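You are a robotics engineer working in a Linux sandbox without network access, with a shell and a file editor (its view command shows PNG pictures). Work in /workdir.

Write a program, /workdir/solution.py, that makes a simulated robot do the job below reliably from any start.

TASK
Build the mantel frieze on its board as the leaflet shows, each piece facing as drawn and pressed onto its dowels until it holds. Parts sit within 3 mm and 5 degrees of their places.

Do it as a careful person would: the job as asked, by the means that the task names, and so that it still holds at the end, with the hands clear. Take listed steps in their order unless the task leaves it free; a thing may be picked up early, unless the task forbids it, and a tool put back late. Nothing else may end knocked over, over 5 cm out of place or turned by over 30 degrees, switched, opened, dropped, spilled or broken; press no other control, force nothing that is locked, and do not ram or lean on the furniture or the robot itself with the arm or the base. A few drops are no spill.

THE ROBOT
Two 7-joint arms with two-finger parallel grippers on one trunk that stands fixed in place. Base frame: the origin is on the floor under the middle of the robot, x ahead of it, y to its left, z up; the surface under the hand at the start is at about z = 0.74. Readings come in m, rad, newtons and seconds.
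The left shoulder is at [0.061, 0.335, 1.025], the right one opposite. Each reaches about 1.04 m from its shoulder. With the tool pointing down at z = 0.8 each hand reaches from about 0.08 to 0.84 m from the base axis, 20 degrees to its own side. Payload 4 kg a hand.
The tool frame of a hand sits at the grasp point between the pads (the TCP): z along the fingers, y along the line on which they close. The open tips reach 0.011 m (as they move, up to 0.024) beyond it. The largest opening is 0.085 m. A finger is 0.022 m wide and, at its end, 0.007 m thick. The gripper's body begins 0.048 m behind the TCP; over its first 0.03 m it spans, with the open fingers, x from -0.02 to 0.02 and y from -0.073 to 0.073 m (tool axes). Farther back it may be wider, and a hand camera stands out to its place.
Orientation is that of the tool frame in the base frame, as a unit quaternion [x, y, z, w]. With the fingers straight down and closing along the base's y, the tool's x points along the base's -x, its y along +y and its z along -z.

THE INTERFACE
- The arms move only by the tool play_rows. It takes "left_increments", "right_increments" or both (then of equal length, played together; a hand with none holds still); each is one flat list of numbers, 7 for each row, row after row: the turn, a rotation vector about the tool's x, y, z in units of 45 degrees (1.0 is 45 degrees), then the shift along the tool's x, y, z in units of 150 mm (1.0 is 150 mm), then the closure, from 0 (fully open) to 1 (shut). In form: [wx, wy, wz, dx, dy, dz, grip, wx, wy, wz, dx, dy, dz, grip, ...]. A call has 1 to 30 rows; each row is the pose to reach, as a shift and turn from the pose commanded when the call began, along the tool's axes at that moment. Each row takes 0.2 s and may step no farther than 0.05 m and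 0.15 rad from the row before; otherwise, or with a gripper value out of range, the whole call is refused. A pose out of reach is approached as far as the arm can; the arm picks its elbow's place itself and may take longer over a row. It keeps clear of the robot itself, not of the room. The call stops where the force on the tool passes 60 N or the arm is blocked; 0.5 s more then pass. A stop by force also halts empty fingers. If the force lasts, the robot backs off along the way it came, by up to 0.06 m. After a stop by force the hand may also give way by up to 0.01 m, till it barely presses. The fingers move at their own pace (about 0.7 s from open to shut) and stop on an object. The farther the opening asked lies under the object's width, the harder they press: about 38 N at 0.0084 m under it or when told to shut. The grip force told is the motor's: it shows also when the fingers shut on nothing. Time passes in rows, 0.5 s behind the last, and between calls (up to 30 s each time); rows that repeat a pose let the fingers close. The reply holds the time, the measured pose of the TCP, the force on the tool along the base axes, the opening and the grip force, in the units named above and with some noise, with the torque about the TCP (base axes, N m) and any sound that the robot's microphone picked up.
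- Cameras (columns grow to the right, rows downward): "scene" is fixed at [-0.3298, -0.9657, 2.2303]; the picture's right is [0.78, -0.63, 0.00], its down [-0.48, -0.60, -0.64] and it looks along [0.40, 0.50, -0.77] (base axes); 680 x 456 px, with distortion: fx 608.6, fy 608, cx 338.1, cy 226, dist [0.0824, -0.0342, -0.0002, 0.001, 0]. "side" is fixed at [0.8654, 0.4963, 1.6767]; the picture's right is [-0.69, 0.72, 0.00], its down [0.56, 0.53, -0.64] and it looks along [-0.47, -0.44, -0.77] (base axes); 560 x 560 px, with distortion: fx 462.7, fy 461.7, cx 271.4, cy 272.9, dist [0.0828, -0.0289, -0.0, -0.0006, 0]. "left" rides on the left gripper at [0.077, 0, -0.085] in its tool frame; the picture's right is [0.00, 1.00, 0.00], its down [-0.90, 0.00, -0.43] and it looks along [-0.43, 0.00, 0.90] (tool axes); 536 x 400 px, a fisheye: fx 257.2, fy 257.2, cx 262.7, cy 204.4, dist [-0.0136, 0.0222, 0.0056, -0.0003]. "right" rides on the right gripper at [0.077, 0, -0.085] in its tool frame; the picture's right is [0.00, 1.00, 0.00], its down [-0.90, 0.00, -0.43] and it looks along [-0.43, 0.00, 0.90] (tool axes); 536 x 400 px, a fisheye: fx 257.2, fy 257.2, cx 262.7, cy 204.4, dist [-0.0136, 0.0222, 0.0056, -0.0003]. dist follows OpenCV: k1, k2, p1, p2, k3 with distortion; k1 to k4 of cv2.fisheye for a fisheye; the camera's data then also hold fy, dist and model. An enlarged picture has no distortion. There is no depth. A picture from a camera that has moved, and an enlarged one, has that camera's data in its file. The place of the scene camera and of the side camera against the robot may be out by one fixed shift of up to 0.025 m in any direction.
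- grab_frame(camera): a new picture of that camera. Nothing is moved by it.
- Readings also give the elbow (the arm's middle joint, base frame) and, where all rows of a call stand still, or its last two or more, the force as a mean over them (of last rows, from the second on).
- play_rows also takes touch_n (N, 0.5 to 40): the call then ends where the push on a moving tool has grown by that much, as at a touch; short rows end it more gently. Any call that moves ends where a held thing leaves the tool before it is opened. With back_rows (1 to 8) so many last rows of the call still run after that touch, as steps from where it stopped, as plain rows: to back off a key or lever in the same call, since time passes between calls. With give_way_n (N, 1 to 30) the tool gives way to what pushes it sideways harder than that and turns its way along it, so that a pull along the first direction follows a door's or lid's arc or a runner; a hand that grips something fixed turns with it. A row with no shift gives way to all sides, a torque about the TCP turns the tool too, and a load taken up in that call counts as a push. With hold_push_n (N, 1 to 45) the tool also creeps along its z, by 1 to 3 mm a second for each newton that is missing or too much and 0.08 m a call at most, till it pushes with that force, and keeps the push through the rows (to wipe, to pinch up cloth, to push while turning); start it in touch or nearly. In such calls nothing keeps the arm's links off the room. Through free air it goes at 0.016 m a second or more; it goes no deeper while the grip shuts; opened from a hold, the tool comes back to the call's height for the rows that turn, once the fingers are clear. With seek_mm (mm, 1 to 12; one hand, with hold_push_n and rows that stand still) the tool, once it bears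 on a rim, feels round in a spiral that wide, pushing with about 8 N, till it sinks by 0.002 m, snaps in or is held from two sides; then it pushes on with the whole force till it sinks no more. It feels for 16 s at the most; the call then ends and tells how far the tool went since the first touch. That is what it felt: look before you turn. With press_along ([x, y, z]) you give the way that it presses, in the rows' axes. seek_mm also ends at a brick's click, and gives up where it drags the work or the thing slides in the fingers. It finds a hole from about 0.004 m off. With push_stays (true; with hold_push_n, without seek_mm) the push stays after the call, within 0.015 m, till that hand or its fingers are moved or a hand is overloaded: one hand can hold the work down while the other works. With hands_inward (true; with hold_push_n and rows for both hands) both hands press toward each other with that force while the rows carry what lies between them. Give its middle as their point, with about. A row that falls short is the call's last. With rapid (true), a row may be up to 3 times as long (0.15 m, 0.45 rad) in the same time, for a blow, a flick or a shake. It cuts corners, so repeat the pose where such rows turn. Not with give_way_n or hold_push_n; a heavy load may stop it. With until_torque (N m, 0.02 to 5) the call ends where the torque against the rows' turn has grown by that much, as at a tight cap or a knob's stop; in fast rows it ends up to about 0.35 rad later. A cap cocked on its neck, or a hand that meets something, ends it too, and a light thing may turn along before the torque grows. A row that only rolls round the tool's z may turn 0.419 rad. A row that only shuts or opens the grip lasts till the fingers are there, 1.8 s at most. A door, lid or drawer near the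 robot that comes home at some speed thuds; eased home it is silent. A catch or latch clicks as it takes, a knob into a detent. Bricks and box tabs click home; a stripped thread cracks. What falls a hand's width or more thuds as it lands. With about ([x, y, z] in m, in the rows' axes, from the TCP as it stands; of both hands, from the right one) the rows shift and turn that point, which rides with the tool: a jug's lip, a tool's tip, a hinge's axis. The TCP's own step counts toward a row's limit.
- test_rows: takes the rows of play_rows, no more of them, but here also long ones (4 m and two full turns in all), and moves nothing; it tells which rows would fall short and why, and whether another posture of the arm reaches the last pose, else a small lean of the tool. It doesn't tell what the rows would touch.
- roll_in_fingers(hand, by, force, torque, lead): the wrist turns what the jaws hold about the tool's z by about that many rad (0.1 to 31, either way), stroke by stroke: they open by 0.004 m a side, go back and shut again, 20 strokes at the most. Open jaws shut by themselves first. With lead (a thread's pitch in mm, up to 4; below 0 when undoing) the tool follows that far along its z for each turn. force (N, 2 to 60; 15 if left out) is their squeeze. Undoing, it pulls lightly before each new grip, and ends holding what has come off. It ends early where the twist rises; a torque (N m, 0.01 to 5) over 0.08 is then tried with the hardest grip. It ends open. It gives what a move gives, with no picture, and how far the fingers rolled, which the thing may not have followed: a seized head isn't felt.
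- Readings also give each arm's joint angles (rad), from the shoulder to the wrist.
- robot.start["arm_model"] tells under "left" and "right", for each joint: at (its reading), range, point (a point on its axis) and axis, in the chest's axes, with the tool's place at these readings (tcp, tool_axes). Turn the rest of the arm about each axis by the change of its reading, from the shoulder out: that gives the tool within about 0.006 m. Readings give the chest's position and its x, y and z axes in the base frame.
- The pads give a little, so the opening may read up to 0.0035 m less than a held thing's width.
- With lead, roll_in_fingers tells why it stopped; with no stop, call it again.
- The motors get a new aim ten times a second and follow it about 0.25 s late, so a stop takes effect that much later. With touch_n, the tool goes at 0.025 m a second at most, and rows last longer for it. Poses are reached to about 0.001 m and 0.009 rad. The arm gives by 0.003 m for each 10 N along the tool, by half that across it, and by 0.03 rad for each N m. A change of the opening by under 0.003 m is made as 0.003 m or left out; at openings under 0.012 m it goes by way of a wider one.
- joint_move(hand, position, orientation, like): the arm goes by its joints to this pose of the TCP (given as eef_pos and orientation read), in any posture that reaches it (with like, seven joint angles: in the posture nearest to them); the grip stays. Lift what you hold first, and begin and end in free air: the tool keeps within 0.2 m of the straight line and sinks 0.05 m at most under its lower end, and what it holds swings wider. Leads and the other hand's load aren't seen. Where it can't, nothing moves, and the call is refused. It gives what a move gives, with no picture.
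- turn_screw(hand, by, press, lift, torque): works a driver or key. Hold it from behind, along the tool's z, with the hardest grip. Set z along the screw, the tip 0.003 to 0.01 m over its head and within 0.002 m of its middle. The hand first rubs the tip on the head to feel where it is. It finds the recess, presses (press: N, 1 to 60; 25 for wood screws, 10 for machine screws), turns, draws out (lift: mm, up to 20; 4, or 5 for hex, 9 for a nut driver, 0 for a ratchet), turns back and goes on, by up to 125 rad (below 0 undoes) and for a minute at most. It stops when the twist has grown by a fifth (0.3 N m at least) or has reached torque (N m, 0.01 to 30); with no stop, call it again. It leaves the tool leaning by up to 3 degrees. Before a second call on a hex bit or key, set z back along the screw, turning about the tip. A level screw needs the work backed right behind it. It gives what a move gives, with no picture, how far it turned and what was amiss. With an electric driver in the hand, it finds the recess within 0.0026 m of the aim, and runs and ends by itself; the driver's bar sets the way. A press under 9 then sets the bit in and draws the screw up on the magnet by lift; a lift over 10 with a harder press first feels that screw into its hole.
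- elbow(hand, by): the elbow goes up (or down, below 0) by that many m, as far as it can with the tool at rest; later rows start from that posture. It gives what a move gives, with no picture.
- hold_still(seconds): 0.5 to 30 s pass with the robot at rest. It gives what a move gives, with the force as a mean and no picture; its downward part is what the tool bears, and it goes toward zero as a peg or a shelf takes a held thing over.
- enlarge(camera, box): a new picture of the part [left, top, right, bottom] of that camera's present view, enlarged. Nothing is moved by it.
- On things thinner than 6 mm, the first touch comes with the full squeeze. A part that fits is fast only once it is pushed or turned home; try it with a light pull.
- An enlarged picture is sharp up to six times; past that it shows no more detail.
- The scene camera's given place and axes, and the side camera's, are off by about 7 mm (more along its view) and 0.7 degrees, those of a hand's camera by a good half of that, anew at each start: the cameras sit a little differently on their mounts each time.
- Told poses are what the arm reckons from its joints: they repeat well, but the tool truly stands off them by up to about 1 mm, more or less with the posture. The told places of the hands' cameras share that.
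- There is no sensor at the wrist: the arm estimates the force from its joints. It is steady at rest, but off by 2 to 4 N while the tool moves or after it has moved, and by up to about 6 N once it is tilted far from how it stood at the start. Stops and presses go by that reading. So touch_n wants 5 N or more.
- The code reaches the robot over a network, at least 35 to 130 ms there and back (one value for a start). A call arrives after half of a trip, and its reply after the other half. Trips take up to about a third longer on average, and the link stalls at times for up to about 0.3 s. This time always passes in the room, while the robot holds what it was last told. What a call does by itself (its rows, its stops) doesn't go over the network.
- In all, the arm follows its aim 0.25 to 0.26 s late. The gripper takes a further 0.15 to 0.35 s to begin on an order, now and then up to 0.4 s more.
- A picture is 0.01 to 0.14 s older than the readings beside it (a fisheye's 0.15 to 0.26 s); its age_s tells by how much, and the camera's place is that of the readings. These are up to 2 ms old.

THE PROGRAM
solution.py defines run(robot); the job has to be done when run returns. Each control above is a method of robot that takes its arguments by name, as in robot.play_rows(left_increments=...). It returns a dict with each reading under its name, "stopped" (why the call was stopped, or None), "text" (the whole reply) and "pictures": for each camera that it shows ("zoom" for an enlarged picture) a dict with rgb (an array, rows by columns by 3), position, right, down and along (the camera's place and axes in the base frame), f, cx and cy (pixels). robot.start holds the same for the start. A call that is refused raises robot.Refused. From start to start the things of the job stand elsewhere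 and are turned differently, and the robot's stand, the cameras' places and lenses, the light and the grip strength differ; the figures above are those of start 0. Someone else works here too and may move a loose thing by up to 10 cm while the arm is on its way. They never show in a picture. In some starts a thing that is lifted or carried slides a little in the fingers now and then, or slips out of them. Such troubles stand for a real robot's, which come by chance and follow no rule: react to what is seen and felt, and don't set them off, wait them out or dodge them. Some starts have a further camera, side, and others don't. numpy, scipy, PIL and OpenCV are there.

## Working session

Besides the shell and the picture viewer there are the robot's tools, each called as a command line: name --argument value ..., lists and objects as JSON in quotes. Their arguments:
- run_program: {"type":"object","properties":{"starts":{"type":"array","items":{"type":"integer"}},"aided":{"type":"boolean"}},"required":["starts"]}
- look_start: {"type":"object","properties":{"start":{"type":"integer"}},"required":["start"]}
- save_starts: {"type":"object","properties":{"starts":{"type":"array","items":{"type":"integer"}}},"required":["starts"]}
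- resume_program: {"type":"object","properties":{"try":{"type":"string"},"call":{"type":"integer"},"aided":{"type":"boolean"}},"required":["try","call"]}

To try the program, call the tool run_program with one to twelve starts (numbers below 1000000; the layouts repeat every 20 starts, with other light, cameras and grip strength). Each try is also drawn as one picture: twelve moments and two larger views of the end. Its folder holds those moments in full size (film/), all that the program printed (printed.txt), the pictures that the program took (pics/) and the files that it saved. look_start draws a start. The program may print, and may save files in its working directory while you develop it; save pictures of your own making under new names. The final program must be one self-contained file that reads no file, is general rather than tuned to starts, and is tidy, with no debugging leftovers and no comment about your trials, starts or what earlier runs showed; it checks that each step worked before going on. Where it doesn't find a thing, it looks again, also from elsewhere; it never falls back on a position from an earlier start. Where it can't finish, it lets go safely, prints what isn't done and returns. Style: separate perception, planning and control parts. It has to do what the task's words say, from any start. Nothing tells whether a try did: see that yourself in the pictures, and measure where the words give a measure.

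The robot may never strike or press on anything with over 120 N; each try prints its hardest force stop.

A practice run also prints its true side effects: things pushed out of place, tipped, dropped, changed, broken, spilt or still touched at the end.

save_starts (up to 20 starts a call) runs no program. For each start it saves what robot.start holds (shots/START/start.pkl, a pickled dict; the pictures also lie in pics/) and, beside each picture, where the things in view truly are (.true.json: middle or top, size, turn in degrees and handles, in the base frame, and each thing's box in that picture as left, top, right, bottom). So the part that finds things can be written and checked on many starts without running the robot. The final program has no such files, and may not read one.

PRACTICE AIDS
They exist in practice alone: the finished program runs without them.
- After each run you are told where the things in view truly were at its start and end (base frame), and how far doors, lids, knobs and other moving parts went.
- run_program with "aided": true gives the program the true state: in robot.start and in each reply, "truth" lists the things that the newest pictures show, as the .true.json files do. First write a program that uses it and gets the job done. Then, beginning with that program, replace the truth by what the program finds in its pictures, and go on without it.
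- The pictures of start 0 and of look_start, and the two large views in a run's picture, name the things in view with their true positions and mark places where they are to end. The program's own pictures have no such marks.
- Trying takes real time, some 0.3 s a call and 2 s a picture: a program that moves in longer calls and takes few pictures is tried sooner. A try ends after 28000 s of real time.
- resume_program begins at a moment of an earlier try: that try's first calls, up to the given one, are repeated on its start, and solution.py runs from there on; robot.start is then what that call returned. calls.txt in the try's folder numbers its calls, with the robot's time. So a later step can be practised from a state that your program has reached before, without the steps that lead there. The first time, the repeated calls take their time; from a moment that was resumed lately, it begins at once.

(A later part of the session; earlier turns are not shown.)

View /workdir/v/a.png

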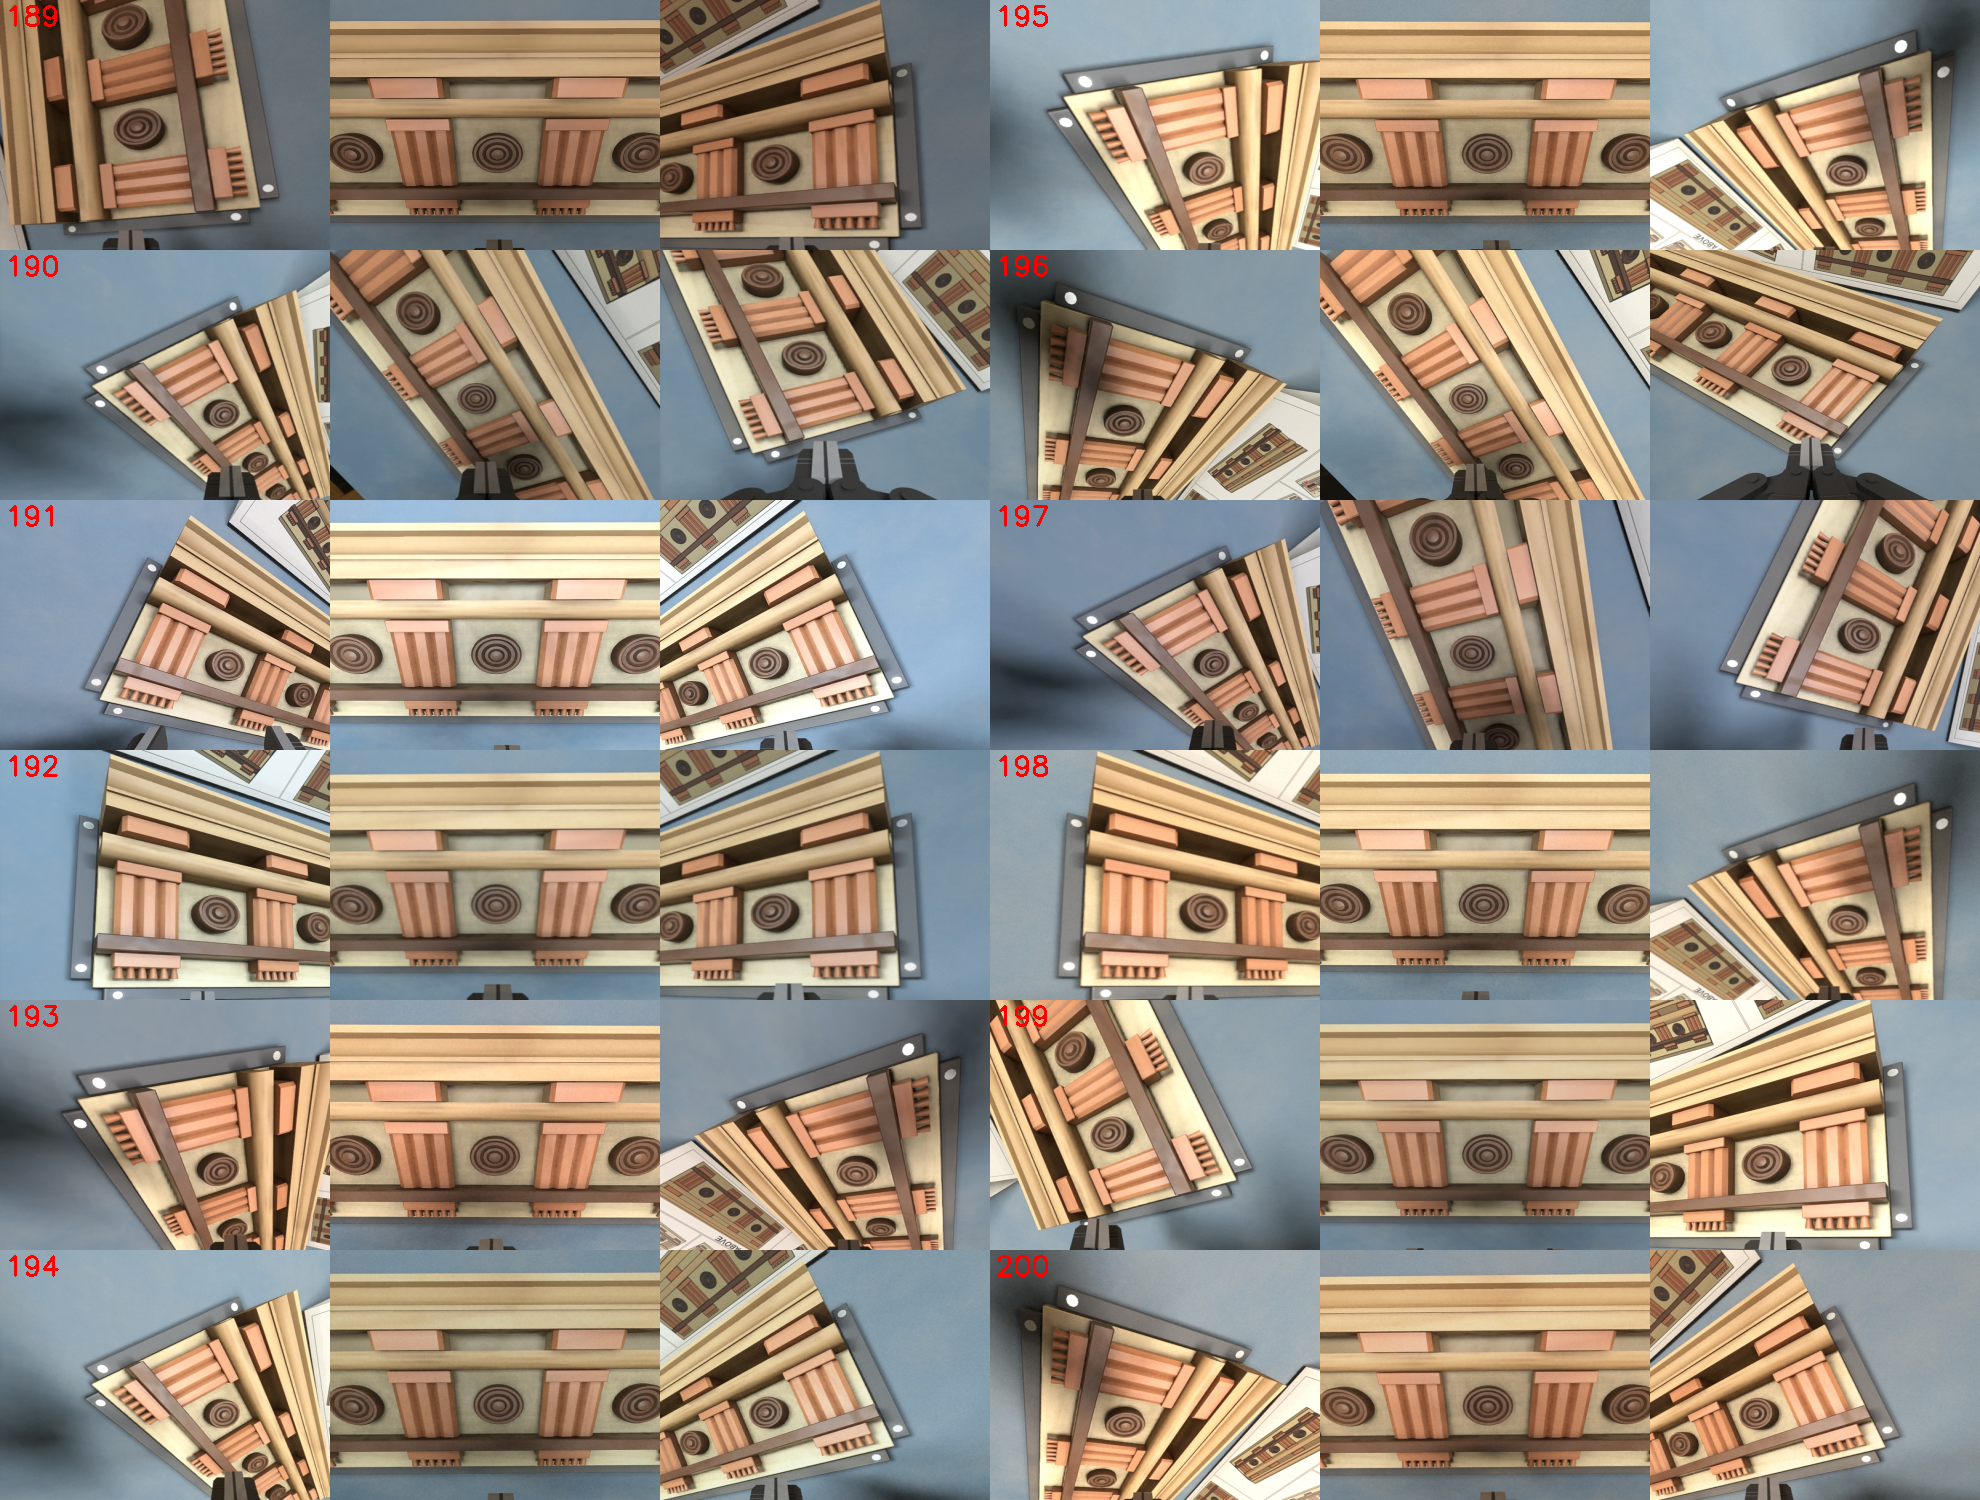

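View /workdir/runs/060_start200/film.png

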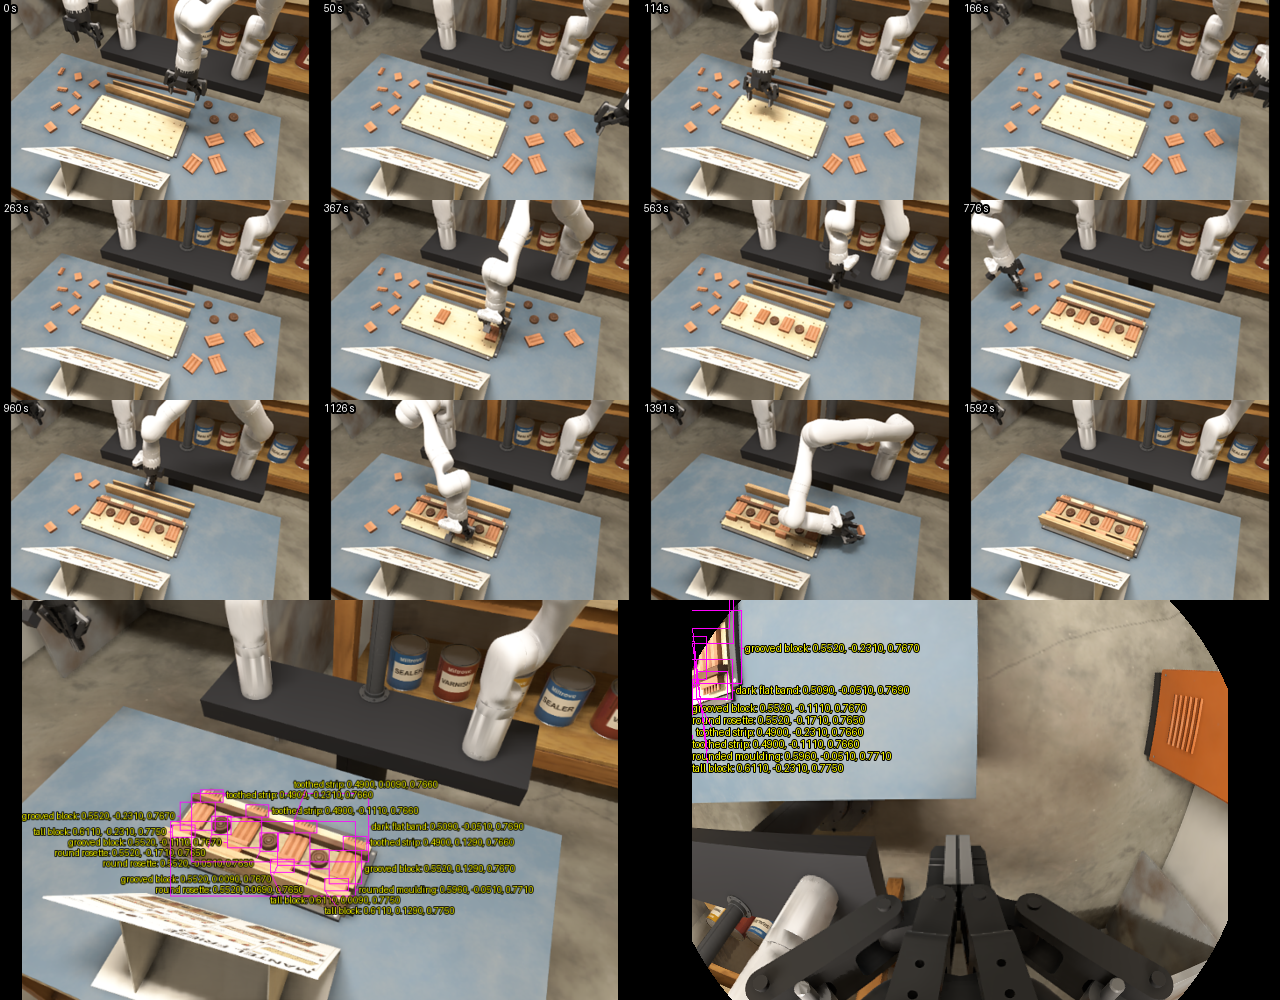

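```bash
cd /workdir && cmp solution.py runs/060_start200/solution.py && echo "same as tested"; grep -c "slipped" runs/060_start*/printed.txt | tr '\n' ' '; echo; grep -l "not where" runs/060_start*/printed.txt | wc -l; grep -hv "slipped out\|not where it was\|frieze is built" runs/060_start*/printed.txt | head
```

```text
same as tested
runs/060_start189/printed.txt:3 runs/060_start190/printed.txt:0 runs/060_start191/printed.txt:2 runs/060_start192/printed.txt:1 runs/060_start193/printed.txt:1 runs/060_start194/printed.txt:1 runs/060_start195/printed.txt:0 runs/060_start196/printed.txt:0 runs/060_start197/printed.txt:0 runs/060_start198/printed.txt:0 runs/060_start199/printed.txt:0 runs/060_start200/printed.txt:2 
5
```

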